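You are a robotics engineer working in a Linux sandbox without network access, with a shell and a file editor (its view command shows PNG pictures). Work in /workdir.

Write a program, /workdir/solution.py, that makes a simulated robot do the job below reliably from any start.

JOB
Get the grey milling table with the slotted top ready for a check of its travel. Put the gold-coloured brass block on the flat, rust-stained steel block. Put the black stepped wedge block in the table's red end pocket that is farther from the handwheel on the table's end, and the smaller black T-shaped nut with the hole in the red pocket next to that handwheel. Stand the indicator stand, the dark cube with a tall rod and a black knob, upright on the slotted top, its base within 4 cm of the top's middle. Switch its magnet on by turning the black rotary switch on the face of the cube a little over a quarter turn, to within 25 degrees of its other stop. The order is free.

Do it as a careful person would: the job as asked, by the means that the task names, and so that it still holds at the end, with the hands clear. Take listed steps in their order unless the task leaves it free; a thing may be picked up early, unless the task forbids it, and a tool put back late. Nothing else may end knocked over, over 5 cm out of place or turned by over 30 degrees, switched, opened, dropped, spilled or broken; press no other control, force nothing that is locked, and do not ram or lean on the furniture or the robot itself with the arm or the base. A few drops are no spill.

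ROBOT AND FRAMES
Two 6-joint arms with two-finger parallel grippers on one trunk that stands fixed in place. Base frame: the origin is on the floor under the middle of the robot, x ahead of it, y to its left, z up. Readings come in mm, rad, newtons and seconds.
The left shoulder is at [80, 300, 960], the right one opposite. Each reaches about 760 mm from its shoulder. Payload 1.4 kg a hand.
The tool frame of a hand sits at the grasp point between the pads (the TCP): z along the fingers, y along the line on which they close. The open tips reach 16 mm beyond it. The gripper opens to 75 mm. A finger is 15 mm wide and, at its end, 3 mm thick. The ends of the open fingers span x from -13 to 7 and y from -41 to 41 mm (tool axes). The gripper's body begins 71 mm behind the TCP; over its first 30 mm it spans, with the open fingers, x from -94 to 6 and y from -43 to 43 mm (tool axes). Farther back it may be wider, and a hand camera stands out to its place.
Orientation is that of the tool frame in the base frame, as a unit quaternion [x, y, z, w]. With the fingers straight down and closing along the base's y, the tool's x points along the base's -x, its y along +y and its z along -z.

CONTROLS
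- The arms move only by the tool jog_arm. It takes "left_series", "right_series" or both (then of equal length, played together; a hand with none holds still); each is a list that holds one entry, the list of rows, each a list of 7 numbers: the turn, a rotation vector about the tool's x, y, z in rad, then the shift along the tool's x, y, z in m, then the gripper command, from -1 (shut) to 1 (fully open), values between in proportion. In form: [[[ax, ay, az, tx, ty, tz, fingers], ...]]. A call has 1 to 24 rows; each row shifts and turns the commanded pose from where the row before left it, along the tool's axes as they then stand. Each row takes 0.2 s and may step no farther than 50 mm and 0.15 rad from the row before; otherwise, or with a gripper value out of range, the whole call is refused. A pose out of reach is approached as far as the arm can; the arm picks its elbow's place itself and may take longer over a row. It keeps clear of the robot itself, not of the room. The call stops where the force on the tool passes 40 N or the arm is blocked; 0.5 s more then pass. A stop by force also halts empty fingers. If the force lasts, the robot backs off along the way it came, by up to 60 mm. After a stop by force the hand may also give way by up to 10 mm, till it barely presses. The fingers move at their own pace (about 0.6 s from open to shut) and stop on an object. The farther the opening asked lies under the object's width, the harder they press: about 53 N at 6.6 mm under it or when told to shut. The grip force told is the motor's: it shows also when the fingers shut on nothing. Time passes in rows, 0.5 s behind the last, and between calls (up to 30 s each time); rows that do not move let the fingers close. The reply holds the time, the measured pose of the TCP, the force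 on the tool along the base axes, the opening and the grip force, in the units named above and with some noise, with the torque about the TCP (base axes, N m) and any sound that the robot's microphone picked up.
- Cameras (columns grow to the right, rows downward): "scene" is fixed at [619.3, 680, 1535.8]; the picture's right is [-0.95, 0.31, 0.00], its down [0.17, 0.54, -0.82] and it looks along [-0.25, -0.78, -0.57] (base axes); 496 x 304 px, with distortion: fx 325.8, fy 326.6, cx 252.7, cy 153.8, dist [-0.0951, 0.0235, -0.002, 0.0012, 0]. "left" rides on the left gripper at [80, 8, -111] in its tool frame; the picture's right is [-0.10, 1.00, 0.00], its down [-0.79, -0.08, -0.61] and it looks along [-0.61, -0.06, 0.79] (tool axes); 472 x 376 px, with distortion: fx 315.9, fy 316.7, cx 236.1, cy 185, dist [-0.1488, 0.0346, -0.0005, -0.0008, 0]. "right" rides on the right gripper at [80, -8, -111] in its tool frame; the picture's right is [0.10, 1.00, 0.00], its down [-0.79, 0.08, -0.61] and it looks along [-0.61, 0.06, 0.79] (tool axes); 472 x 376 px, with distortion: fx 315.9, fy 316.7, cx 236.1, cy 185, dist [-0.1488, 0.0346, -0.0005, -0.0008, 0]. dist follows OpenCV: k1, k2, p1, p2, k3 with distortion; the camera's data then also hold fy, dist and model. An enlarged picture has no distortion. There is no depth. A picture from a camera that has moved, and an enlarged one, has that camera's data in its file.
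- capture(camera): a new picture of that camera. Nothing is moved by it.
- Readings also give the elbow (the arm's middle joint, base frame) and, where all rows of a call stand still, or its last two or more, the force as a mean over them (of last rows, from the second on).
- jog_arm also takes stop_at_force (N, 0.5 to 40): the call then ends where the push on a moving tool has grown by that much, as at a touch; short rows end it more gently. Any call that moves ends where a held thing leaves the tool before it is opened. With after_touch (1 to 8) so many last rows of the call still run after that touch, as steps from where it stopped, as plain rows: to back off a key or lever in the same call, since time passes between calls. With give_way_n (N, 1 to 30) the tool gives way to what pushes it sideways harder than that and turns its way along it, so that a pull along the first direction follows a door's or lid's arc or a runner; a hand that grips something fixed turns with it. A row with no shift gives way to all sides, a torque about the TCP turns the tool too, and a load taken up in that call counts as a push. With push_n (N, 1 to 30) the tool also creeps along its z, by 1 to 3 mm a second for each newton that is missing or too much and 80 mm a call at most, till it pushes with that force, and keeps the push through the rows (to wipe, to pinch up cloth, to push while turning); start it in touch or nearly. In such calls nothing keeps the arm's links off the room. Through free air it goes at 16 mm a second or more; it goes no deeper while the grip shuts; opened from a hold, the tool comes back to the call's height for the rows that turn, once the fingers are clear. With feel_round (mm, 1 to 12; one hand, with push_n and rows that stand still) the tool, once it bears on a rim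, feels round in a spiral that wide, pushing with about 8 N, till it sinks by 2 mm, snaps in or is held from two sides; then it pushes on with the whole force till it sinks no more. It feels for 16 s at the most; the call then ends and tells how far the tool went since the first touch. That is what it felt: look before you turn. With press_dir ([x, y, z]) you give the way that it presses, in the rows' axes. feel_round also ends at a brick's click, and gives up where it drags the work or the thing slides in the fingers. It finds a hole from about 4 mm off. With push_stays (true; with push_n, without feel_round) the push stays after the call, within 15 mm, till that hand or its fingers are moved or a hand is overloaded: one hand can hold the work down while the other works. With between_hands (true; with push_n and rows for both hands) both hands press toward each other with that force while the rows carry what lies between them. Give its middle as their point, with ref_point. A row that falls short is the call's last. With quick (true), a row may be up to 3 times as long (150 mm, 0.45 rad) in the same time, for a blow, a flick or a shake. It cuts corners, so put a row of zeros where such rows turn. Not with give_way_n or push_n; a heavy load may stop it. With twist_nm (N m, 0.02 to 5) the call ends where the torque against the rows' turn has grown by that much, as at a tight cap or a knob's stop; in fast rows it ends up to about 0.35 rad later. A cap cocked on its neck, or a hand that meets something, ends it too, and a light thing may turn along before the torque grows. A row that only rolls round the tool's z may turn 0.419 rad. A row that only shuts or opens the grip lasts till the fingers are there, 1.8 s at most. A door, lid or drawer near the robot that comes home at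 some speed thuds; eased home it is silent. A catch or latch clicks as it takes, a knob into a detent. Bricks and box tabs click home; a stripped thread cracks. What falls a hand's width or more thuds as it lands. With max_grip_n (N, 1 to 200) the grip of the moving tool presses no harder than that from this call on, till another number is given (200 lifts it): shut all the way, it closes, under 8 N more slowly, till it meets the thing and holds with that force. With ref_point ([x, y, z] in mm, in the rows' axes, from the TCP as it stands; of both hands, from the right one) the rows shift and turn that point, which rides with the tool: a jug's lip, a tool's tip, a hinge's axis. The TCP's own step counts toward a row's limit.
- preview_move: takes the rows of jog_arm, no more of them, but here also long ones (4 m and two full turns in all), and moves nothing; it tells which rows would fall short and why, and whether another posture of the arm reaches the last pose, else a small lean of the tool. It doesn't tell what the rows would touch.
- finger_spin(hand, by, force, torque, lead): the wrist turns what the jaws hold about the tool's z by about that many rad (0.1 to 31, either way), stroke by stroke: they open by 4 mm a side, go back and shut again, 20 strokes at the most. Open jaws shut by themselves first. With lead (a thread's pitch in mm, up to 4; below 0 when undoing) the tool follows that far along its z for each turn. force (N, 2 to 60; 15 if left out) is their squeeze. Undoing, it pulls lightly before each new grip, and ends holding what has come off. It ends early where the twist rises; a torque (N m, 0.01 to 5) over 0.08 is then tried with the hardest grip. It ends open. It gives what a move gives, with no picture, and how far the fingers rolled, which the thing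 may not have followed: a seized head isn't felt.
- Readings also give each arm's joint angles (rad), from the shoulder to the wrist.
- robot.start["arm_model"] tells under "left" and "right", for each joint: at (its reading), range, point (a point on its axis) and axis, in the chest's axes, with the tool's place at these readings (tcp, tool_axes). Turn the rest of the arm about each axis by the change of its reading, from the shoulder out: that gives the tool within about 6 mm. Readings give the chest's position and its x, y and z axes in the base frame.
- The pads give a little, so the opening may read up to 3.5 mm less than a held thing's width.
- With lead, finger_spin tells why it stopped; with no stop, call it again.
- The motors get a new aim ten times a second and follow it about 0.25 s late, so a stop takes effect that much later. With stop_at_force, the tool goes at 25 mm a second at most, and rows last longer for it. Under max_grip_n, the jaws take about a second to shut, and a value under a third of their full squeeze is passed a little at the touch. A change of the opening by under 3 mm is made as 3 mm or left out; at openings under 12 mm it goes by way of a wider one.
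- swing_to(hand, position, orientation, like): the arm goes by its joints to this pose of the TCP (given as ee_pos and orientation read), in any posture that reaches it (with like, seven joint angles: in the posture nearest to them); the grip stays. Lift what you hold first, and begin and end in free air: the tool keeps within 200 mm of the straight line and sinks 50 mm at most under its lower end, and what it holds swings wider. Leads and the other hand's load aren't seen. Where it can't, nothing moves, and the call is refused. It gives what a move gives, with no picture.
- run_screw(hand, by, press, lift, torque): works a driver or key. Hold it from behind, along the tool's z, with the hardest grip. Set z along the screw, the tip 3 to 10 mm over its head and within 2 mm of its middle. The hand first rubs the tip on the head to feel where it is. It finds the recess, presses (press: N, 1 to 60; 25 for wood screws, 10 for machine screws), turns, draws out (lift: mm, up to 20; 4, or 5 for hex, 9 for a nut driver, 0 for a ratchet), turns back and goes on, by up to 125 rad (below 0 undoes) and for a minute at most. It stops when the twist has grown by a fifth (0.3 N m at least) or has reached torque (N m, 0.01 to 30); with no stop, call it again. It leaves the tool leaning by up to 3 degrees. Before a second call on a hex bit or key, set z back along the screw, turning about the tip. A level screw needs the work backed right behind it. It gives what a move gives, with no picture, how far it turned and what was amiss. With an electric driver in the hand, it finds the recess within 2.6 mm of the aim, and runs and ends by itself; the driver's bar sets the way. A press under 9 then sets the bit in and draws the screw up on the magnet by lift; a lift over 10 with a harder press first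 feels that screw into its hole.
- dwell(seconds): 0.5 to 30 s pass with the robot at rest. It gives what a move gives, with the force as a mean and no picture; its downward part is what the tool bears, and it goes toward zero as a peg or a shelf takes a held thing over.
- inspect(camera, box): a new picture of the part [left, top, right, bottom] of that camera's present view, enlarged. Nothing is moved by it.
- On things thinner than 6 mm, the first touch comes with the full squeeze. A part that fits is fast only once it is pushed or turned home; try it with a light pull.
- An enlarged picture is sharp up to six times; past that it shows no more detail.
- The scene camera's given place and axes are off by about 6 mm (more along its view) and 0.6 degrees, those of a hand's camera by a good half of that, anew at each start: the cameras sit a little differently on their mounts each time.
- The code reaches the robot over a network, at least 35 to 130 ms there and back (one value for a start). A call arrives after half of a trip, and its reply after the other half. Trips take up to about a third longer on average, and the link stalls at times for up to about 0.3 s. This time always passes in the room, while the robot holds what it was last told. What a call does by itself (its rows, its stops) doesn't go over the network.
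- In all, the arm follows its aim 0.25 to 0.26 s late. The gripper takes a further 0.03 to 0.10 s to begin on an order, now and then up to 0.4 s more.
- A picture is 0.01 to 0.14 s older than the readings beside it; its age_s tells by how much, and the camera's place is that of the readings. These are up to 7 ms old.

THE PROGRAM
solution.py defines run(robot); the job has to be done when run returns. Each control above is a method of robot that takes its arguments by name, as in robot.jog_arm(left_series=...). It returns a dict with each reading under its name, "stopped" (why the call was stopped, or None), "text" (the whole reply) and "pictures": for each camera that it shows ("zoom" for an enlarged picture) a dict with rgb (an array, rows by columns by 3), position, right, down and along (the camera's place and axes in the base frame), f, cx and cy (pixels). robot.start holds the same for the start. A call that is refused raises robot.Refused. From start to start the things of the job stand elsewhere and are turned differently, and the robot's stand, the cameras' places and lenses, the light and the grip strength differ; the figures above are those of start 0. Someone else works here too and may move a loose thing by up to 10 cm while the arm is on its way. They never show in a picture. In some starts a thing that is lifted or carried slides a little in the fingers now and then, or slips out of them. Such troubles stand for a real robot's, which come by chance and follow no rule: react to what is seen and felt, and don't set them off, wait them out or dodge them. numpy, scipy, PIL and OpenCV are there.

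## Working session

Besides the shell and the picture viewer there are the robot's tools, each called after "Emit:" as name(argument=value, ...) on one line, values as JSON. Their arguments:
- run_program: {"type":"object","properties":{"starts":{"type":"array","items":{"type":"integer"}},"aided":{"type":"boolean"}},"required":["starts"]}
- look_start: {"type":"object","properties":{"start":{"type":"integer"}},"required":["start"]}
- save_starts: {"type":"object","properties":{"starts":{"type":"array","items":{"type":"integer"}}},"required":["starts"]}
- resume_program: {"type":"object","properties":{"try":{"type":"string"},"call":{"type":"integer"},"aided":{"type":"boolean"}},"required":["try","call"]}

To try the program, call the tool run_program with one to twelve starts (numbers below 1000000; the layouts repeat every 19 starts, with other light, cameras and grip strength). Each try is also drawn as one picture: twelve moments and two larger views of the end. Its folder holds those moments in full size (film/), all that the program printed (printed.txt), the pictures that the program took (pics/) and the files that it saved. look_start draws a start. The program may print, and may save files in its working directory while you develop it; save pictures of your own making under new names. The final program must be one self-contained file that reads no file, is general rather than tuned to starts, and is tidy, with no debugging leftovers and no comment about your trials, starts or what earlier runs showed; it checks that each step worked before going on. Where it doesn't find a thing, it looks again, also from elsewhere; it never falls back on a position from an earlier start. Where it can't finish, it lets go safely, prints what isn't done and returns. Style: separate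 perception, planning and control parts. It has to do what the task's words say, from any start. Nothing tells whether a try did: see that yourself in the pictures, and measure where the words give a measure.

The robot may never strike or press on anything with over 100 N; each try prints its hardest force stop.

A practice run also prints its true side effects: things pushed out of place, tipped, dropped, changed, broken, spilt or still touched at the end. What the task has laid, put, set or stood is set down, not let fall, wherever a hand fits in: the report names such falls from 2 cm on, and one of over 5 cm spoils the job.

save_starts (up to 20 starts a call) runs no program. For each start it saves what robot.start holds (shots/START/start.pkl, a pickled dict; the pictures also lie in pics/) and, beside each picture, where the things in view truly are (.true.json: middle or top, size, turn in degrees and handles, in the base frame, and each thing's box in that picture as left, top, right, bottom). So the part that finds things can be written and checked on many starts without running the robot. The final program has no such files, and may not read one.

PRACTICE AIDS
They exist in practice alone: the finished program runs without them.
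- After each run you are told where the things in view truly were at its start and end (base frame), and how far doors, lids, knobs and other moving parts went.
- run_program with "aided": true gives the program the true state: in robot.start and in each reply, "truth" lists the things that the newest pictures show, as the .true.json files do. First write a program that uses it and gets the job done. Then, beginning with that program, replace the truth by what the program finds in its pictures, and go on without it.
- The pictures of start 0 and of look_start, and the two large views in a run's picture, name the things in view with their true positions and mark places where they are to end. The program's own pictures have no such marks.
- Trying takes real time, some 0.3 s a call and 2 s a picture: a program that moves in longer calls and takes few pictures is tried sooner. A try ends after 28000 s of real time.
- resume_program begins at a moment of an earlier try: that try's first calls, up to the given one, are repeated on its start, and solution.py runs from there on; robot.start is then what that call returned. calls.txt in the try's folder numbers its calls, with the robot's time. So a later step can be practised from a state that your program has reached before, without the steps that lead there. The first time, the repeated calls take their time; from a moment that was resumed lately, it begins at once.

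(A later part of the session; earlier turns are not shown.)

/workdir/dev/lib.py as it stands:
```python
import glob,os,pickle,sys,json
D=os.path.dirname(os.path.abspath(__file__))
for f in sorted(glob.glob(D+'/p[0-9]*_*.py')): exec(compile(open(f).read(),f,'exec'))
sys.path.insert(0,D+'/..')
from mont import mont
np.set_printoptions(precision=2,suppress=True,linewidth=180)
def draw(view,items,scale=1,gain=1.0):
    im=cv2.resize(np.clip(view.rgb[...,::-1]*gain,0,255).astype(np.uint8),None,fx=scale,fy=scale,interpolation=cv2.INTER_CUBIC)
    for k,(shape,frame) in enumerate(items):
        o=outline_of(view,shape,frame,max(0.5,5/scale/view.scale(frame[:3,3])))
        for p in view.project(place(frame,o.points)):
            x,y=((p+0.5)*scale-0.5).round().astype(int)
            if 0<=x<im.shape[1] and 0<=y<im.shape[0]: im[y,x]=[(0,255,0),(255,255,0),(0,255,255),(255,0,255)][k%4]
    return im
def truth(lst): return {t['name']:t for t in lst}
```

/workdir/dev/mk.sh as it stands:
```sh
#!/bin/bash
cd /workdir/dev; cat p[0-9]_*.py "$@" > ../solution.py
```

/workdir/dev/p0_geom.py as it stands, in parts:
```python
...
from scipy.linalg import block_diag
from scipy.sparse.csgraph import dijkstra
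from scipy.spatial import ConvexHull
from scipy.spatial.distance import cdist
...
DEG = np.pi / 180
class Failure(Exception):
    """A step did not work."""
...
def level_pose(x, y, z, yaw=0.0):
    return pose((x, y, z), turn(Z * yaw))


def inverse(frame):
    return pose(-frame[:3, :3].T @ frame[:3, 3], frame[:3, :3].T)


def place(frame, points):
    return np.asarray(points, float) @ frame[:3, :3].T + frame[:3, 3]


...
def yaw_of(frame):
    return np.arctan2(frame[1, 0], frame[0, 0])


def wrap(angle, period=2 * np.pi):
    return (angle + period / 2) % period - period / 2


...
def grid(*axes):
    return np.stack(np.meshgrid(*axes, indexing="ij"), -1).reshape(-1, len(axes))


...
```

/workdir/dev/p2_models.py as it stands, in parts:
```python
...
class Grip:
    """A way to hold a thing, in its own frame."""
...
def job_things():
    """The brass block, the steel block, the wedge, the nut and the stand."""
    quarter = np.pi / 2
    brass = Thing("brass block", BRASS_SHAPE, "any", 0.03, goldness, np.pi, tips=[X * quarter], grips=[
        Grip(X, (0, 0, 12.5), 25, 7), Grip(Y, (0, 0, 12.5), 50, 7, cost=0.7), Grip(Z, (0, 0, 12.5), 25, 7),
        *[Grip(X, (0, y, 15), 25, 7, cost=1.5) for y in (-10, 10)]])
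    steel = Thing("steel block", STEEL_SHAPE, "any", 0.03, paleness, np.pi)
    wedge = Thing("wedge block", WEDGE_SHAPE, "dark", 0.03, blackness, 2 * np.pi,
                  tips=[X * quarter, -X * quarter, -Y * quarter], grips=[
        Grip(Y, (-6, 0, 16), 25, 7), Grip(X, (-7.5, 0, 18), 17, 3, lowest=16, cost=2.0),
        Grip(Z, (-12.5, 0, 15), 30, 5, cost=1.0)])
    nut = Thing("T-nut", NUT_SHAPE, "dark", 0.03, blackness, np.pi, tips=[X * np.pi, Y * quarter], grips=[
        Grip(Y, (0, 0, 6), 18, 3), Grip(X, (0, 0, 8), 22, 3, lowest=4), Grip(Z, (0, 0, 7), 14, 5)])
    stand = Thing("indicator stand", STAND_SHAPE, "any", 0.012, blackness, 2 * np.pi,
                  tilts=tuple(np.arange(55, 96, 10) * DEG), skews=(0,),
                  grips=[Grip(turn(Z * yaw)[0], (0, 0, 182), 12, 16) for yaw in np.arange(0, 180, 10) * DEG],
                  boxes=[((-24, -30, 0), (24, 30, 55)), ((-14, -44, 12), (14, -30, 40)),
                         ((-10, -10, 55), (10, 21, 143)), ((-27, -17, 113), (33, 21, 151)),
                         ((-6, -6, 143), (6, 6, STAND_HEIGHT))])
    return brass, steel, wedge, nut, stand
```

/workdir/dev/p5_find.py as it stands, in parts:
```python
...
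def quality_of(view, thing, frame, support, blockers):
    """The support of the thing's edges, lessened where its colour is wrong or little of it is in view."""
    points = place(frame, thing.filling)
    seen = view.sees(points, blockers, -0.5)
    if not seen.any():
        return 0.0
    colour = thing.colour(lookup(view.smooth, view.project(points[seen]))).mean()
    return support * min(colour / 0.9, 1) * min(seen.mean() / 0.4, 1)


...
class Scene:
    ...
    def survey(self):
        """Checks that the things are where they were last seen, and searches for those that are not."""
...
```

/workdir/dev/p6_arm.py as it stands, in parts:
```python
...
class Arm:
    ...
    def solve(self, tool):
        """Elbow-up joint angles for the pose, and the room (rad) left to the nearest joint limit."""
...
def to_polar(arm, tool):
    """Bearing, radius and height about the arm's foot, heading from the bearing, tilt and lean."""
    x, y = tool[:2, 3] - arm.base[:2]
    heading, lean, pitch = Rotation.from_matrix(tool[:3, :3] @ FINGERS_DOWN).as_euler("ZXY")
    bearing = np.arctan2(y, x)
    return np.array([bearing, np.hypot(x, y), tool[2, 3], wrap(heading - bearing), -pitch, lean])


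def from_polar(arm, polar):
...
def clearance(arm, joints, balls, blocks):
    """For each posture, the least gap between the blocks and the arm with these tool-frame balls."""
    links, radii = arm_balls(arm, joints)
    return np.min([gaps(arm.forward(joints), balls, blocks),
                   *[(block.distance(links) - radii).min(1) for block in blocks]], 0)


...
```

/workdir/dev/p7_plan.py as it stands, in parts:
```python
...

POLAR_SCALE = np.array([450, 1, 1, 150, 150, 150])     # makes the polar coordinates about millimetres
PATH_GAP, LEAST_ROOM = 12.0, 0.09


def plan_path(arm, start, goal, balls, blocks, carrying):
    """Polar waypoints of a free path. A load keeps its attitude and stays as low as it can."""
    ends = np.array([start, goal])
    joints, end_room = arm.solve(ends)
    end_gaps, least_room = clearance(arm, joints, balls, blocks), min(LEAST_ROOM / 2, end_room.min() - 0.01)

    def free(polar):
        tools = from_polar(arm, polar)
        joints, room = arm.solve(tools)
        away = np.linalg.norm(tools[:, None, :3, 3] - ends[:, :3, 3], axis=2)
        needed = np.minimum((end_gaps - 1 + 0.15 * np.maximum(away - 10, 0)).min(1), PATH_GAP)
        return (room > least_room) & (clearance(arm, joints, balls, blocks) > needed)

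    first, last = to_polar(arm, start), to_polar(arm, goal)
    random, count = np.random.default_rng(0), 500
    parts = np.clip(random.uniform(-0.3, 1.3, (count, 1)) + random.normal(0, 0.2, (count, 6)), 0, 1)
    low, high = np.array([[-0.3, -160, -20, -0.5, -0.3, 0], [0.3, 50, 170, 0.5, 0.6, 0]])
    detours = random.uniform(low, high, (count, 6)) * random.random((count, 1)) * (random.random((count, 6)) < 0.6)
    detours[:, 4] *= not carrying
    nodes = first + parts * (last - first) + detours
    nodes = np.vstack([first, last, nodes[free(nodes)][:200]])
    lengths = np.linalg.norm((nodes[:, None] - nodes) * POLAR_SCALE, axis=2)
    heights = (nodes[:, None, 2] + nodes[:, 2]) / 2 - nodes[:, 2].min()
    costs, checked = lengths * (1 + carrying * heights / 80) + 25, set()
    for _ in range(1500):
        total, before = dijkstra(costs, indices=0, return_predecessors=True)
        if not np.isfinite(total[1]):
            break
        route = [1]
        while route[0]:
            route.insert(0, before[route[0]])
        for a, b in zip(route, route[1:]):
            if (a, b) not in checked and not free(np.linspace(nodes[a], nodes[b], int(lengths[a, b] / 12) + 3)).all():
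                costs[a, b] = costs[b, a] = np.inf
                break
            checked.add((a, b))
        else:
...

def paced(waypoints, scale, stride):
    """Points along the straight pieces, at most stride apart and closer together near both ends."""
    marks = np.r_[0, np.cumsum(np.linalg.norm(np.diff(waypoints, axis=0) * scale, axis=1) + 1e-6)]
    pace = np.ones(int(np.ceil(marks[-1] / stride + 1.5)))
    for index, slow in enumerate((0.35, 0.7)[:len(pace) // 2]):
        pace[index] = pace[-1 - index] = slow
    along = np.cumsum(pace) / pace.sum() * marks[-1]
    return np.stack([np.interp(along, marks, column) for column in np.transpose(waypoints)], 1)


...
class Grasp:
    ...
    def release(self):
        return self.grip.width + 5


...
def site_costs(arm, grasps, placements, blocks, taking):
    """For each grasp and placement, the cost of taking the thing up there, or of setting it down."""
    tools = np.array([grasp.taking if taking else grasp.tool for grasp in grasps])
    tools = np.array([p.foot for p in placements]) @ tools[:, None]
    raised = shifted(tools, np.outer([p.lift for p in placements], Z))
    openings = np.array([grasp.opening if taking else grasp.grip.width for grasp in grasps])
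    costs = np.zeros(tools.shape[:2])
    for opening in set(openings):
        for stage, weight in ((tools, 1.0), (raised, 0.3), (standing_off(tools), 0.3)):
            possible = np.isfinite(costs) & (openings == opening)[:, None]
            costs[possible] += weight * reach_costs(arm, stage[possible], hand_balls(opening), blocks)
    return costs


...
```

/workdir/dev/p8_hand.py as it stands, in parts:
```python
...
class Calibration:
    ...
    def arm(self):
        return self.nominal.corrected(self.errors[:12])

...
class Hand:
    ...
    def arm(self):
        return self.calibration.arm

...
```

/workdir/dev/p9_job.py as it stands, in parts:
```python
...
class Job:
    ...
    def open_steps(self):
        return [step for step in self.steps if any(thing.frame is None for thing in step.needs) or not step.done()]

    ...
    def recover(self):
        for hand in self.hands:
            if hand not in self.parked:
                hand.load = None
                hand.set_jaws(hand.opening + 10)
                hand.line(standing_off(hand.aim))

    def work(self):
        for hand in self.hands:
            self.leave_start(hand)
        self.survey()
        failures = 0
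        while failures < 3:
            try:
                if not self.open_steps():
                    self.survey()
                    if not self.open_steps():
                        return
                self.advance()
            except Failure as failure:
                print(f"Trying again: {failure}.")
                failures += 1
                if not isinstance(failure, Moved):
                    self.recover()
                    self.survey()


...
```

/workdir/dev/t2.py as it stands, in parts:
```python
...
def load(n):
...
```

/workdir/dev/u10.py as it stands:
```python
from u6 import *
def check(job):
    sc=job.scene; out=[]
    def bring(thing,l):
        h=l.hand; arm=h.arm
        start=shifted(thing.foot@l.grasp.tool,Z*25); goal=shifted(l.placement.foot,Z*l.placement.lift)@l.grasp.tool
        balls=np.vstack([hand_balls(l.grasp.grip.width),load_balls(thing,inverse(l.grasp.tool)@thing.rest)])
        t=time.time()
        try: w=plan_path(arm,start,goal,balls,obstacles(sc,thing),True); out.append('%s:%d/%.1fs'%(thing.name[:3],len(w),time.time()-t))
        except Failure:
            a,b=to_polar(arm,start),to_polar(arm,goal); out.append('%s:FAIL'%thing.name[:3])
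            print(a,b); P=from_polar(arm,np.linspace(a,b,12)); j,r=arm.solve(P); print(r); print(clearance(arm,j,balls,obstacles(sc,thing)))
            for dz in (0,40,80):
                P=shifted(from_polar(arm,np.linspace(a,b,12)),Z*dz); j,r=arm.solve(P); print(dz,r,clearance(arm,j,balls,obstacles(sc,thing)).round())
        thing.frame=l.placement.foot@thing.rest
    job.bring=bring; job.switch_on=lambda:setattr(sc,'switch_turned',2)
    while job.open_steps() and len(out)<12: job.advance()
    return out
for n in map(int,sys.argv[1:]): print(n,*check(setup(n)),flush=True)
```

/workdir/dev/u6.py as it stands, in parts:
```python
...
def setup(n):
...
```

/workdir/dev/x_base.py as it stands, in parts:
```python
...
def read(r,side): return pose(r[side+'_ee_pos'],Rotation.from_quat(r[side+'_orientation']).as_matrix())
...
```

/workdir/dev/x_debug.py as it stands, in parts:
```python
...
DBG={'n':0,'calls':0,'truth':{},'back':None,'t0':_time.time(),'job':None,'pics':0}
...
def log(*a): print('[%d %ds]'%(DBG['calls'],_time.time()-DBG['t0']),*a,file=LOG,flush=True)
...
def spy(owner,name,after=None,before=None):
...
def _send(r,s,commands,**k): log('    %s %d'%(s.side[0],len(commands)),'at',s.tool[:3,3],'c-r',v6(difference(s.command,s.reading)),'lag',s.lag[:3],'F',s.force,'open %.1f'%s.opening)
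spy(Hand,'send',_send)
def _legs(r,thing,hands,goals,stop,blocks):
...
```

```bash
cd /workdir/dev; python3 - <<'E'
s=open('p7_plan.py').read()
a=s.index("POLAR_SCALE ="); b=s.index("def paced(")
new='''POLAR_SCALE = np.array([450, 1, 1, 150, 150, 150])     # makes the polar coordinates about millimetres
PATH_GAP, AMPLE_GAP, LEAST_ROOM = 10.0, 32.0, 0.09


def lattice_route(shape, start, goal, nodes, tolls):
    """The cheapest way between two cells of a lattice, as indices of its nodes."""
    cells = grid(*map(np.arange, shape))
    usable = np.flatnonzero(np.isfinite(tolls))
    pairs = usable[KDTree(cells[usable]).query_pairs(1.8, output_type="ndarray")]
    costs = np.linalg.norm(np.subtract(*nodes[pairs.T]) * POLAR_SCALE, axis=1) * tolls[pairs].mean(1) + 1e-3
    start, goal = (np.ravel_multi_index(cell, shape) for cell in (start, goal))
    totals, before = dijkstra(csr_matrix((costs, pairs.T), (len(nodes),) * 2), False, start, True)
    if not np.isfinite(totals[goal]):
        raise Failure("there is no free path")
    route = [goal]
    while route[0] != start:
        route.insert(0, before[route[0]])
    return route, totals[route]


def plan_path(arm, start, goal, balls, blocks, carrying):
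    """Polar waypoints of a free path. A load keeps its attitude and stays as low as it can."""
    ends = np.array([start, goal])
    end_joints, end_room = arm.solve(ends)
    end_gaps, least_room = clearance(arm, end_joints, balls, blocks), min(LEAST_ROOM / 2, end_room.min() - 0.01)
    first, last = to_polar(arm, start), to_polar(arm, goal)

    def tolls(polar):
        """The cost of a millimetre at each pose; infinite where it is not free."""
        tools = from_polar(arm, polar)
        joints, room = arm.solve(tools)
        gap = np.full(len(polar), -np.inf)
        gap[room > least_room] = clearance(arm, joints[room > least_room], balls, blocks)
        away = np.linalg.norm(tools[:, None, :3, 3] - ends[:, :3, 3], axis=2)
        needed = np.minimum((end_gaps - 1 + 0.1 * np.maximum(away - 25, 0)).min(1), PATH_GAP)
        toll = (1 + 12 * np.maximum(1 - gap / AMPLE_GAP, 0) ** 2 + np.maximum(1 - room / 0.2, 0)
                + carrying * (polar[:, 2] - min(first[2], last[2])) / 150)
        return np.where(gap > needed, toll, np.inf)

    def straight(a, b):
        length = np.linalg.norm((b - a) * POLAR_SCALE)
        return length, tolls(np.linspace(a, b, int(length / 10) + 3))

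    length, direct = straight(first, last)
    if direct.max() <= max(direct[0], direct[-1]) + 0.1 and direct.mean() < 2.5:
        return np.array([first, last])
    axes = np.linspace(0, 1, int(length / 28) + 3), np.arange(-5, 2) * 24, np.arange(9) * 17, (-0.2, 0, 0.2)
    cells = grid(*axes)
    nodes = first + cells[:, :1] * (last - first) + np.pad(cells[:, 1:], ((0, 0), (1, 2)))
    shape = tuple(map(len, axes))
    route, totals = lattice_route(shape, (0, 5, 0, 1), (shape[0] - 1, 5, 0, 1), nodes,
                                  np.concatenate([tolls(part) for part in np.array_split(nodes, shape[0] // 2)]))
    kept = [0]
    while kept[-1] < len(route) - 1:
        for ahead in range(len(route) - 1, kept[-1], -1):
            length, along = straight(nodes[route[kept[-1]]], nodes[route[ahead]])
            if length * along.mean() <= totals[ahead] - totals[kept[-1]]:
                break
        kept.append(ahead)
    return nodes[route][kept]


'''
s=s[:a]+new+s[b:]
s=s.replace("return self.grip.width + 5","return self.grip.width + 4")
s=s.replace("grasp.opening if taking else grasp.grip.width for","grasp.opening if taking else grasp.release for")
open('p7_plan.py','w').write(s)
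s=open('p0_geom.py').read()
s=s.replace("from scipy.sparse.csgraph","from scipy.sparse import csr_matrix\nfrom scipy.sparse.csgraph").replace("import ConvexHull","import ConvexHull, KDTree")
open('p0_geom.py','w').write(s)
s=open('p2_models.py').read()
s=s.replace("Grip(Y, (0, 0, 6), 18, 3), Grip(X, (0, 0, 8), 22, 3, lowest=4),","Grip(Y, (0, 0, 11), 11.6, 3, lowest=8), Grip(X, (0, 0, 8), 22, 3, lowest=4),\n        Grip(Y, (0, 0, 5), 18, 3, cost=1.0),")
open('p2_models.py','w').write(s)
E
timeout 550 python3 u10.py 0 9 6 11 3 14 | cut -c1-200
```

```text
0 T-n:2/0.0s wed:4/0.3s bra:7/0.7s ind:5/0.5s
9 T-n:3/0.1s wed:4/0.2s bra:6/0.5s ind:4/0.6s
6 T-n:2/0.0s wed:5/0.3s bra:3/0.4s ind:7/0.7s
11 T-n:3/0.1s wed:7/0.4s bra:7/0.5s ind:6/0.7s
[   0.73  676.67 1086.87    0.04    1.31    0.  ] [   0.35  498.94 1183.87    0.69    1.31    0.  ]
[0.22 0.28 0.32 0.35 0.38 0.4  0.41 0.42 0.42 0.42 0.41 0.4 ]
[ 12.69  -6.    -8.07 -16.36 -12.79 -15.97 -15.85 -10.33  -1.51   7.31  16.13  24.95]
0 [0.22 0.28 0.32 0.35 0.38 0.4  0.41 0.42 0.42 0.42 0.41 0.4 ] [ 13.  -6.  -8. -16. -13. -16. -16. -10.  -2.   7.  16.  25.]
40 [0.02 0.13 0.19 0.23 0.25 0.27 0.29 0.29 0.29 0.29 0.27 0.25] [13. -7. -5. -8. -4.  8. 21. 30. 38. 40. 40. 40.]
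80 [-0.16 -0.1  -0.05 -0.02  0.    0.05  0.07  0.07  0.06  0.03 -0.   -0.04] [ 2.  8.  6. 17. 27. 39. 40. 40. 40. 40. 40. 40.]
3 T-n:3/0.1s wed:5/0.2s bra:4/0.6s ind:FAIL
14 T-n:3/0.2s wed:5/0.2s bra:6/0.4s ind:5/0.3s ind:2/0.0s
```

```bash
cd /workdir/dev; python3 - <<'E'
s=open('p7_plan.py').read()
s=s.replace("""    axes = np.linspace(0, 1, int(length / 28) + 3), np.arange(-5, 2) * 24, np.arange(9) * 17, (-0.2, 0, 0.2)
""","""    steps = int(length / 28) + 2
    axes = np.arange(-2, steps + 3) / steps, np.arange(-5, 2) * 24, np.arange(9) * 17, (-0.2, 0, 0.2)
""")
s=s.replace("""    shape = tuple(map(len, axes))
    route, totals = lattice_route(shape, (0, 5, 0, 1), (shape[0] - 1, 5, 0, 1), nodes,
                                  np.concatenate([tolls(part) for part in np.array_split(nodes, shape[0] // 2)]))
""","""    route, totals = lattice_route(tuple(map(len, axes)), (2, 5, 0, 1), (steps + 2, 5, 0, 1), nodes,
                                  np.concatenate([tolls(part) for part in np.array_split(nodes, steps // 2)]))
""")
open('p7_plan.py','w').write(s)
s=open('x_debug.py').read()
s=s.replace("spy(Hand,'send',_send)","""DATA=[]
def _data(r,s,commands,**k):
    R=DBG['reply']; DATA.append(dict(call=DBG['calls'],side=s.side,commands=list(commands),reading=s.reading,q=R[s.side+'_joint angles'],F=s.force,T=R[s.side+'_ft_torque'],load=s.load and s.load.name,opening=s.opening,true=s.tool))
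    pickle.dump(DATA,open('data.pkl','wb'))
spy(Hand,'send',_send); spy(Hand,'send',_data)""")
open('x_debug.py','w').write(s)
E
cat > x_standfirst.py <<'E'
spy(Job,'__init__',lambda r,s,robot:setattr(s,'steps',s.steps[3:]+s.steps[2:3]+s.steps[:2]))
E
timeout 550 python3 u10.py 3 1 2 4 5 7 8 10 12 13 15 16 17 18 | cut -c1-200; ./mk.sh x_debug.py x_standfirst.py
```

```text
3 T-n:3/0.2s wed:5/0.3s bra:4/0.6s ind:6/0.9s
1 T-n:2/0.0s T-n:3/0.2s wed:6/0.4s bra:5/0.5s ind:4/0.5s
2 T-n:3/0.1s wed:4/0.3s bra:5/0.5s ind:3/0.6s
4 T-n:3/0.3s wed:3/0.2s bra:5/0.4s ind:4/0.9s
5 T-n:2/0.0s T-n:3/0.2s wed:5/0.2s wed:4/0.3s bra:6/0.5s ind:3/0.6s
7 T-n:2/0.0s T-n:3/0.2s wed:4/0.3s bra:6/0.6s ind:5/0.7s
8 T-n:3/0.2s wed:3/0.2s bra:5/0.4s ind:5/0.6s
10 T-n:2/0.0s T-n:3/0.2s wed:3/0.2s bra:5/0.4s ind:4/0.6s
12 T-n:2/0.0s wed:4/0.3s bra:7/0.4s ind:3/0.7s
13 T-n:3/0.1s wed:4/0.3s bra:4/0.4s ind:3/0.6s
15 T-n:3/0.2s wed:4/0.3s bra:4/0.4s ind:5/0.9s
16 T-n:2/0.0s T-n:3/0.2s wed:4/0.3s bra:4/0.6s ind:4/0.7s
17 T-n:2/0.0s T-n:3/0.2s wed:4/0.3s bra:6/0.6s ind:5/0.7s
18 T-n:2/0.0s T-n:3/0.1s wed:4/0.3s bra:4/0.4s ind:4/0.7s
```

```bash
cd /workdir/dev; cat >> x_standfirst.py <<'E'
def _unflip(r,s):
    t=DBG['truth'].get('magnetic indicator stand')
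    if t and s.stand.frame is not None and abs(wrap(yaw_of(s.stand.frame)-t['yaw']*DEG))>2:
        log('UNFLIP'); s.stand.frame=s.stand.frame@level_pose(0,0,0,np.pi)
spy(Scene,'survey',_unflip)
E
sed -i 's/while failures < 3/while failures < 2/' p9_job.py; ./mk.sh x_debug.py x_standfirst.py; python3 - <<'E'
from u6 import *
for n in range(19):
    sc=setup(n).scene; print(n,[(t.name[:3],*place(inverse(sc.table),t.frame[:3,3])[:2].round().astype(int).tolist()) for t in sc.things[2:] if t.frame is not None], sc.table[:2,3].round(), round(yaw_of(sc.stand.frame)/DEG))
E
```

```text
0 [('bra', -29, 94), ('wed', -29, -6), ('T-n', -29, -96)] [ 529. -124.] -90
1 [('bra', -29, 94), ('wed', -29, -6), ('T-n', -29, -96)] [579. -74.] -90
2 [('bra', 59, 107), ('wed', -27, 14), ('T-n', -29, -138)] [ 578. -274.] -31
3 [('bra', -30, 145), ('wed', -24, 26), ('T-n', -72, -82)] [ 528. -124.] -146
4 [('bra', -48, 120), ('wed', 28, 21), ('T-n', 68, -75)] [ 478. -224.] -102
5 [('bra', 21, 75), ('wed', 27, -31), ('T-n', -76, -118)] [579. -74.] -85
6 [('bra', -59, 89), ('wed', -25, 35), ('T-n', 34, -110)] [529. -74.] -61
7 [('bra', -29, 94), ('wed', -29, -6), ('T-n', -29, -96)] [ 579. -124.] -90
8 [('bra', 44, 131), ('wed', -24, 3), ('T-n', 23, -44)] [ 579. -174.] -126
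9 [('bra', 24, 135), ('wed', 25, -67), ('T-n', 22, -144)] [ 578. -174.] 39
10 [('bra', 27, 157), ('wed', 23, 11), ('T-n', 24, -96)] [579. -74.] -105
11 [('bra', -32, 102), ('wed', 21, -18), ('T-n', -66, -147)] [ 529. -274.] -72
12 [('bra', -29, 94), ('wed', -29, -6), ('T-n', -29, -96)] [ 579. -224.] -90
13 [('bra', 29, 147), ('wed', 20, -2), ('T-n', 24, -155)] [479. -74.] -111
14 [('bra', -7, 157), ('wed', -29, 5), ('T-n', -71, -50)] [ 578. -224.] 108
15 [('bra', -26, 126), ('wed', 26, 5), ('T-n', 18, -157)] [529. -74.] -43
16 [('bra', 29, 107), ('wed', -28, -8), ('T-n', -68, -101)] [578. -74.] -44
17 [('bra', -29, 94), ('wed', -29, -6), ('T-n', -29, -96)] [ 579. -124.] -90
18 [('bra', -29, 94), ('wed', -29, -6), ('T-n', -29, -96)] [ 579. -174.] -90
```

```bash
cd /workdir/dev; sed -i '1d' x_standfirst.py; mv x_standfirst.py x_unflip.py; sed -i 's/while failures < 2/while failures < 1/' p9_job.py
python3 - <<'E'
s=open('p5_find.py').read()
s=s.replace("return support * min(colour / 0.9, 1) *","return support * min(colour / 0.9, 1) ** (0.3 if view.fixtures else 1) *")
open('p5_find.py','w').write(s)
s=open('p9_job.py').read()
s=s.replace("""                    self.recover()
                    self.survey()""","""                    self.recover()""")
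s=s.replace("""                    self.survey()
                    if not self.open_steps():
                        return""","""                    return""")
open('p9_job.py','w').write(s)
E
./mk.sh x_debug.py x_unflip.py
```

```text
(no output)
```

Emit:
run_program(starts=[0,4], aided=true)

```text
start 0: the program ran to its end; ended at 101 s after 33 calls; force stops 0; side effects: none; picture: runs/009_start0/film.png
truly, at the start (base frame, mm): brass block middle [500.0, -30.0, 990.0], turned -90.0 degrees; steel block middle [430.0, 170.0, 890.0], turned -90.0 degrees; step block middle [500.0, -130.0, 992.0], turned -88.0 degrees; left red pocket top [529.0, 70.0, 961.0], turned -90.0 degrees; T-slot nut middle [500.0, -220.0, 984.0], turned -90.0 degrees; right red pocket top [528.0, -318.0, 961.0], turned -90.0 degrees; magnetic indicator stand middle [550.0, 230.0, 992.0], turned -90.0 degrees; slotted table top top [529.0, -128.0, 977.0], turned -90.0 degrees; magnet switch middle [514.0, 229.0, 906.0], turned to 0.0 degrees (shut 0.0, open 100.0); right wing screw middle [427.0, -166.0, 946.0], turned to 0.0 degrees (shut 0.0, open 180.0); front handwheel middle [361.0, -114.0, 911.0], turned to -1.4 degrees (shut 0.0, open 360.0); front handwheel grip middle [318.0, -84.0, 898.0], turned to -0.3 degrees (shut 0.0, open 360.0); end handwheel middle [528.0, -403.0, 954.0], turned to 0.4 degrees (shut 0.0, open 360.0); left wing screw middle [427.0, -75.0, 946.0], turned to 0.0 degrees (shut 0.0, open 180.0); cross slide table middle [507.0, -120.0, 905.0], turned -90.0 degrees; stand arm middle [563.0, 234.0, 985.0], turned to -0.0 degrees (shut 0.0, open 360.0)
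truly, at the end (base frame, mm): brass block middle [500.0, -30.0, 990.0], turned -90.0 degrees; steel block middle [430.0, 170.0, 890.0], turned -90.0 degrees; step block middle [500.0, -130.0, 992.0], turned -88.0 degrees; left red pocket top [529.0, 70.0, 961.0], turned -90.0 degrees; T-slot nut middle [528.0, -326.0, 968.0], turned -88.0 degrees; right red pocket top [528.0, -318.0, 961.0], turned -90.0 degrees; magnetic indicator stand middle [550.0, 230.0, 992.0], turned -90.0 degrees; slotted table top top [529.0, -128.0, 977.0], turned -90.0 degrees; magnet switch middle [514.0, 229.0, 906.0], turned to 0.0 degrees (shut 0.0, open 100.0); right wing screw middle [427.0, -166.0, 946.0], turned to 0.0 degrees (shut 0.0, open 180.0); slotted table middle [529.0, -137.0, 960.0], slid to -0.0 (shut -95.0, open 115.0); saddle middle [528.0, -120.0, 931.0], slid to -0.0 (shut -25.0, open 75.0); cross slide table middle [507.0, -120.0, 905.0], turned -90.0 degrees; left wing screw middle [427.0, -75.0, 946.0], turned to 0.0 degrees (shut 0.0, open 180.0); front handwheel middle [361.0, -114.0, 911.0], turned to -1.4 degrees (shut 0.0, open 360.0); end handwheel middle [528.0, -403.0, 954.0], turned to 0.4 degrees (shut 0.0, open 360.0)
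truly, parts that move: magnet switch turns from 0 (shut) to 100 (open) degrees: 0 at the start, 0 to 0 on the way, 0 at the end; right wing screw turns from 0 (shut) to 180 (open) degrees: 0 at the start, 0 to 0 on the way, 0 at the end; front handwheel turns from 0 (shut) to 360 (open) degrees: -1.4 at the start, -1.4 to -1.4 on the way, -1.4 at the end; front handwheel grip turns from 0 (shut) to 360 (open) degrees: -0.3 at the start, -0.3 to -0.3 on the way, -0.3 at the end; end handwheel turns from 0 (shut) to 360 (open) degrees: 0.4 at the start, 0.4 to 0.4 on the way, 0.4 at the end; left wing screw turns from 0 (shut) to 180 (open) degrees: 0 at the start, 0 to 0 on the way, 0 at the end; stand arm turns from 0 (shut) to 360 (open) degrees: -0 at the start, -0 to -0 on the way, -0 at the end; slotted table slides from -95 (shut) to 115 (open) mm: -0 at the start, -0 to -0 on the way, -0 at the end
Trying again: the T-nut is not where it was.
Not done: the nut in the pocket next to the handwheel.
Not done: the wedge in the pocket farther from the handwheel.
Not done: the brass block on the steel block.
Not done: the stand in the middle of the top.
Not done: the magnet switched on.

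start 4: the program ran to its end; ended at 225 s after 103 calls; force stops 1, the hardest at 40 N; side effects: none; picture: runs/009_start4/film.png
truly, at the start (base frame, mm): brass block middle [430.0, -104.0, 990.0], turned 86.0 degrees; steel block middle [351.0, 53.0, 890.0], turned -6.0 degrees; step block middle [506.0, -203.0, 992.0], turned 120.0 degrees; left red pocket top [479.0, -31.0, 961.0], turned -90.0 degrees; T-slot nut middle [546.0, -299.0, 984.0], turned 143.0 degrees; right red pocket top [478.0, -419.0, 961.0], turned -90.0 degrees; magnetic indicator stand middle [453.0, 121.0, 992.0], turned -102.0 degrees; slotted table top top [478.0, -228.0, 977.0], turned -90.0 degrees; magnet switch middle [418.0, 128.0, 906.0], turned to 0.0 degrees (shut 0.0, open 100.0); stand clamp middle [453.0, 121.0, 1012.0], slid to -0.0 (shut -10.0, open 75.0); right wing screw middle [377.0, -266.0, 946.0], turned to -0.0 degrees (shut 0.0, open 180.0); stand arm middle [467.0, 122.0, 985.0], turned to -0.0 degrees (shut 0.0, open 360.0); end handwheel middle [478.0, -503.0, 954.0], turned to 0.6 degrees (shut 0.0, open 360.0); clamp knob middle [449.0, 92.0, 1012.0], turned to 180.0 degrees (shut 0.0, open 180.0); front handwheel middle [311.0, -214.0, 911.0], turned to -2.1 degrees (shut 0.0, open 360.0); end handwheel grip middle [496.0, -547.0, 927.0], turned to 0.1 degrees (shut 0.0, open 360.0)
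truly, at the end (base frame, mm): brass block middle [430.0, -104.0, 990.0], turned 86.0 degrees; steel block middle [351.0, 53.0, 890.0], turned -6.0 degrees; step block middle [482.0, -421.0, 981.0], turned 4.0 degrees; left red pocket top [479.0, -31.0, 961.0], turned -90.0 degrees; T-slot nut middle [481.0, -28.0, 968.0], turned -180.0 degrees; right red pocket top [478.0, -419.0, 961.0], turned -90.0 degrees; magnetic indicator stand middle [453.0, 121.0, 992.0], turned -102.0 degrees; slotted table top top [478.0, -228.0, 977.0], turned -90.0 degrees; magnet switch middle [418.0, 128.0, 906.0], turned to 0.0 degrees (shut 0.0, open 100.0); end handwheel middle [478.0, -503.0, 954.0], turned to 0.6 degrees (shut 0.0, open 360.0); slotted table middle [478.0, -237.0, 960.0], slid to -0.0 (shut -95.0, open 115.0); saddle middle [478.0, -220.0, 931.0], slid to -0.0 (shut -25.0, open 75.0); cross slide table middle [457.0, -220.0, 905.0], turned -90.0 degrees; front handwheel middle [311.0, -214.0, 911.0], turned to -2.1 degrees (shut 0.0, open 360.0); front handwheel grip middle [268.0, -184.0, 898.0], turned to -0.1 degrees (shut 0.0, open 360.0); digital caliper middle [711.0, -197.0, 884.0], turned -156.0 degrees
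truly, parts that move: magnet switch turns from 0 (shut) to 100 (open) degrees: 0 at the start, 0 to 0 on the way, 0 at the end; stand clamp slides from -10 (shut) to 75 (open) mm: -0 at the start, -0 to -0 on the way, -0 at the end; right wing screw turns from 0 (shut) to 180 (open) degrees: -0 at the start, -0 to -0 on the way, -0 at the end; stand arm turns from 0 (shut) to 360 (open) degrees: -0 at the start, -0 to -0 on the way, -0 at the end; end handwheel turns from 0 (shut) to 360 (open) degrees: 0.6 at the start, 0.6 to 0.6 on the way, 0.6 at the end; clamp knob turns from 0 (shut) to 180 (open) degrees: 180 at the start, 180 to 180 on the way, 180 at the end; front handwheel turns from 0 (shut) to 360 (open) degrees: -2.1 at the start, -2.1 to -2.1 on the way, -2.1 at the end; end handwheel grip turns from 0 (shut) to 360 (open) degrees: 0.1 at the start, 0.1 to 0.1 on the way, 0.1 at the end
Trying again: the right hand stopped: stopped in row 1 (right hand): the force on the tool passed its limit at 40 N (the readings are from after the stop); the commanded pose is now the measured one.
Not done: the brass block on the steel block.
Not done: the stand in the middle of the top.
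Not done: the magnet switched on.
```

```bash
cd /workdir/runs/009_start0; cut -c1-200 log.txt | sed -n '3,60p'; cd ../009_start4;  grep -v -E '^\[[0-9]+ [0-9]+s\]     |camera OK|^[lr]' log.txt | cut -c1-200 | head -50
```

```text
[7 28s] table [ 535.5 -119.4  982. ] -0.1
[12 52s]   examine indicator stand 0.62 [ 21.2 354.4 -97.4] err [-0.3  0.4  0.1] -179 tilt 0
[13 62s]   examine steel block 0.88 [-98.8 294.  -97.5] err [-0.3 -0.  -0.5] -0 tilt 0
[20 78s]   examine brass block 0.91 [-28.7  94.9  -0.1] err [-0.2  0.9 -0.6] 0 tilt 0
[21 129s]   examine wedge block 0.89 [-28.   -5.4   0. ] err [0.5 0.6 0. ] -0 tilt 0
[22 150s]   examine T-nut 0.80 [-28.6 -94.7   0. ] err [-0.1  1.3  0. ] 1 tilt 0
[22 150s] survey [('indic', (21.0, 354.0, -97.0, 90)), ('steel', (-99.0, 294.0, -97.0, 90)), ('brass', (-29.0, 95.0, -0.0, 90)), ('wedge', (-28.0, -5.0, 0.0, -88)), ('T-nut', (-29.0, -95.0, 0.0, 91))]
[22 150s] UNFLIP
[22 156s] plan T-nut right cost 10.3 width 22 tilt 35 head -10 to [ -25.5 -130.     0. ] 140 stop
[22 156s] == calibrate
[23 167s]     r 20 at [ 487.6 -276.4 1054.6] c-r [ 1.   2.8 -1.7] [0.1 0.2 0.5] lag [0. 0. 0.] F [-4.5 -0.4 -3.4] open 75.0
[24 169s] mount [  80.6   -6.1 -112. ]
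[24 170s]   camera OK 0.94 433 [4.2 5.7 6.4] [ 1.5  1.2 -2. ] sd [15.1 17.2 17.5] [2.1 3.5 2.9]
[25 173s]     r 5 at [ 449.8 -261.9 1063.1] c-r [-0.2  0.2  1.7] [ 0.2 -0.8 -0.1] lag [0. 0. 0.] F [ 6.2 -1.   4. ] open 75.0
[26 175s]   camera OK 0.94 425 [-0.4  0.5 -1.5] [ 0.2 -0.   0.1] sd [1.5 1.9 2.4] [0.4 0.4 0.3]
[26 176s] plan T-nut right cost 7.7 width 22 tilt 35 head -10 to [ -48. -196.  -16.] 20 goal
[26 176s] == take
[27 178s]     r 4 at [ 478.  -214.6 1042.9] c-r [ 3.2  0.3 -0.9] [ 0.1 -0.5 -0.1] lag [0. 0. 0.] F [-3.9 -1.7 -1.4] open 50.1
[28 180s]   camera OK 0.93 544 [-0.1  0.1 -0.1] [-0.1 -0.1  0. ] sd [1.3 1.4 1.4] [0.2 0.3 0.2]
[28 181s]   thing T-nut 0.69 (0.69) 59 cam [ 0.  -0.  -0.1] [-0. -0. -0.] moved [ 3.  -0.6  0.1] -1 err [2.9 0.7 0.1] -0 tilt 0
[29 184s]     r 1 at [ 485.8 -213.7 1042.2] c-r [ 3.3 -0.6 -0.7] [ 0.2 -0.3 -0.2] lag [ 4.9  0.2 -0.7] F [-6.4 -2.7 -3.6] open 50.1
[30 186s]     r 6 at [ 506.4 -212.  1012.7] c-r [ 1.2 -2.5 -6.5] [-0.   0.5 -0. ] lag [ 4.9  0.2 -0.7] F [-3.8  0.   0. ] open 50.1
[31 188s]   camera OK 0.92 493 [ 0.2  1.6 -0.5] [-0.  -0.1  0.3] sd [1.1 1.2 1.1] [0.2 0.2 0.2]
[31 188s]   thing T-nut 0.16 (0.34) 74 cam [ 0. -0.  0.] [0. 0. 0.] moved [-5.7  3.9 -0.2] 0 err [-30.8 110.6  15.9] -2 tilt 0
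[31 189s] FAILURE Failure the T-nut is not where it was
[31 189s] == recover
[32 191s]     r 1 at [ 506.7 -209.8 1010.9] c-r [ 1.1 -2.6 -4.8] [-0.1  0.3 -0.1] lag [ 4.9  0.2 -0.7] F [-0.5  0.   0.7] open 60.1
[33 194s]     r 6 at [ 490.5 -211.8 1039.4] c-r [-1.  -0.5  7. ] [ 0.2 -1.1 -0.2] lag [ 4.9  0.2 -0.7] F [-2.  -1.6 -3.6] open 60.1
[33 194s] end
[7 24s] table [ 477.3 -224.6  967.2] -179.7
[12 49s]   examine indicator stand 0.45 [-167.2  459.1  -97. ] err [-141.7  113.1    0.5] -139 tilt 0
[13 51s]   examine indicator stand 0.43 [-159.1  264.9  -97.1] err [-133.6  -81.1    0.4] 12 tilt 0
[23 109s]   examine indicator stand 0.44 [-152.5  203.5  -97. ] err [-127.  -142.5    0.5] 103 tilt 0
[24 111s]   examine indicator stand 0.41 [-168.5  736.1  -97.1] err [-143.   390.1    0.4] -29 tilt 0
[25 127s]   examine steel block 0.44 [ 28.3 409.2 -96.9] err [155.8 131.2   0.1] -17 tilt 0
[26 128s]   examine steel block 0.44 [ 27.4 421.1 -97. ] err [154.9 143.1   0. ] 12 tilt 0
[27 169s]   examine steel block 0.56 [ 12.2 116.4   0.1] err [ 139.7 -161.6   97.1] 6 tilt 0
[28 170s]   examine steel block 0.49 [ -55. -222.    0.] err [  72.5 -500.    97. ] 6 tilt 0
[32 197s]   examine brass block 0.93 [  49.1 -122.3   -0.3] err [  97.6 -243.3   -0.8] -0 tilt 0
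[33 239s]   examine wedge block 0.92 [-27.3 -25.2  -0.2] err [-54.8 -47.2  -0.2] -179 tilt 0
[34 261s]   examine T-nut 0.87 [-67.4  68.4  -0. ] err [-134.9  142.4   -0. ] -1 tilt 0
[34 261s] survey [('indic', None), ('steel', (12.0, 116.0, 0.0, 1)), ('brass', (49.0, -122.0, -0.0, 86)), ('wedge', (-27.0, -25.0, -0.0, 121)), ('T-nut', (-67.0, 68.0, -0.0, 143))]
[34 262s] plan T-nut right cost 5.0 width 11.6 tilt 35 head -39 to [   0. -196.  -16.] -180 goal
[34 262s] == calibrate
[36 272s] mount [  80.8  -10.7 -110.7]
[38 279s] plan T-nut right cost 5.0 width 11.6 tilt 35 head -39 to [   0. -196.  -16.] -180 goal
[38 279s] == take
[40 286s]   thing T-nut 0.79 (0.79) 71 cam [0.1 1.1 0.1] [-0.1  0.1 -0.1] moved [-1.3 -6.6  0. ] 1 err [-133.6  149.     0. ] 0 tilt 0
[45 297s]   thing T-nut 0.78 (0.78) 81 cam [0.  0.3 0. ] [-0.  0. -0.] moved [ 0.1 -1.6 -0.1] -0 err [-133.6  150.6   -0. ] 0 tilt 0
[50 306s] == lift
[51 309s] == set_down
[71 357s]   thing T-nut 0.74 (0.87) 75 cam [ 0.  0. -0.] [-0. -0. -0.] moved [1.4 1.3 0. ] 0 err [  -3.9 -394.3    0. ] 0 tilt 0
[71 358s] plan wedge block right cost 7.8 width 17 tilt 39 head 19 to [  0. 192. -16.] 10 goal
[71 358s] == take
[73 371s]   thing wedge block 0.76 (0.76) 128 cam [-0.1  0.3  0.1] [-0.  0. -0.] moved [-0.5 -3.6 -0.1] -1 err [-54.3 -43.6  -0.3] 180 tilt 0
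[79 384s]   thing wedge block 0.72 (0.72) 166 cam [ 0.  -0.1  0. ] [0. 0. 0.] moved [ 0.4  1.9 -0.1] 1 err [-54.7 -45.5  -0.4] -179 tilt 0
[82 392s] == lift
[85 399s] == set_down
[101 453s] STOPPED time_s: 222.0
[101 453s] FAILURE Stopped the right hand stopped: stopped in row 1 (right hand): the force on the tool passed its limit at 40 N (the readings are from after the stop); the commanded pose is now the m
[101 453s] == recover
[103 458s] end
```

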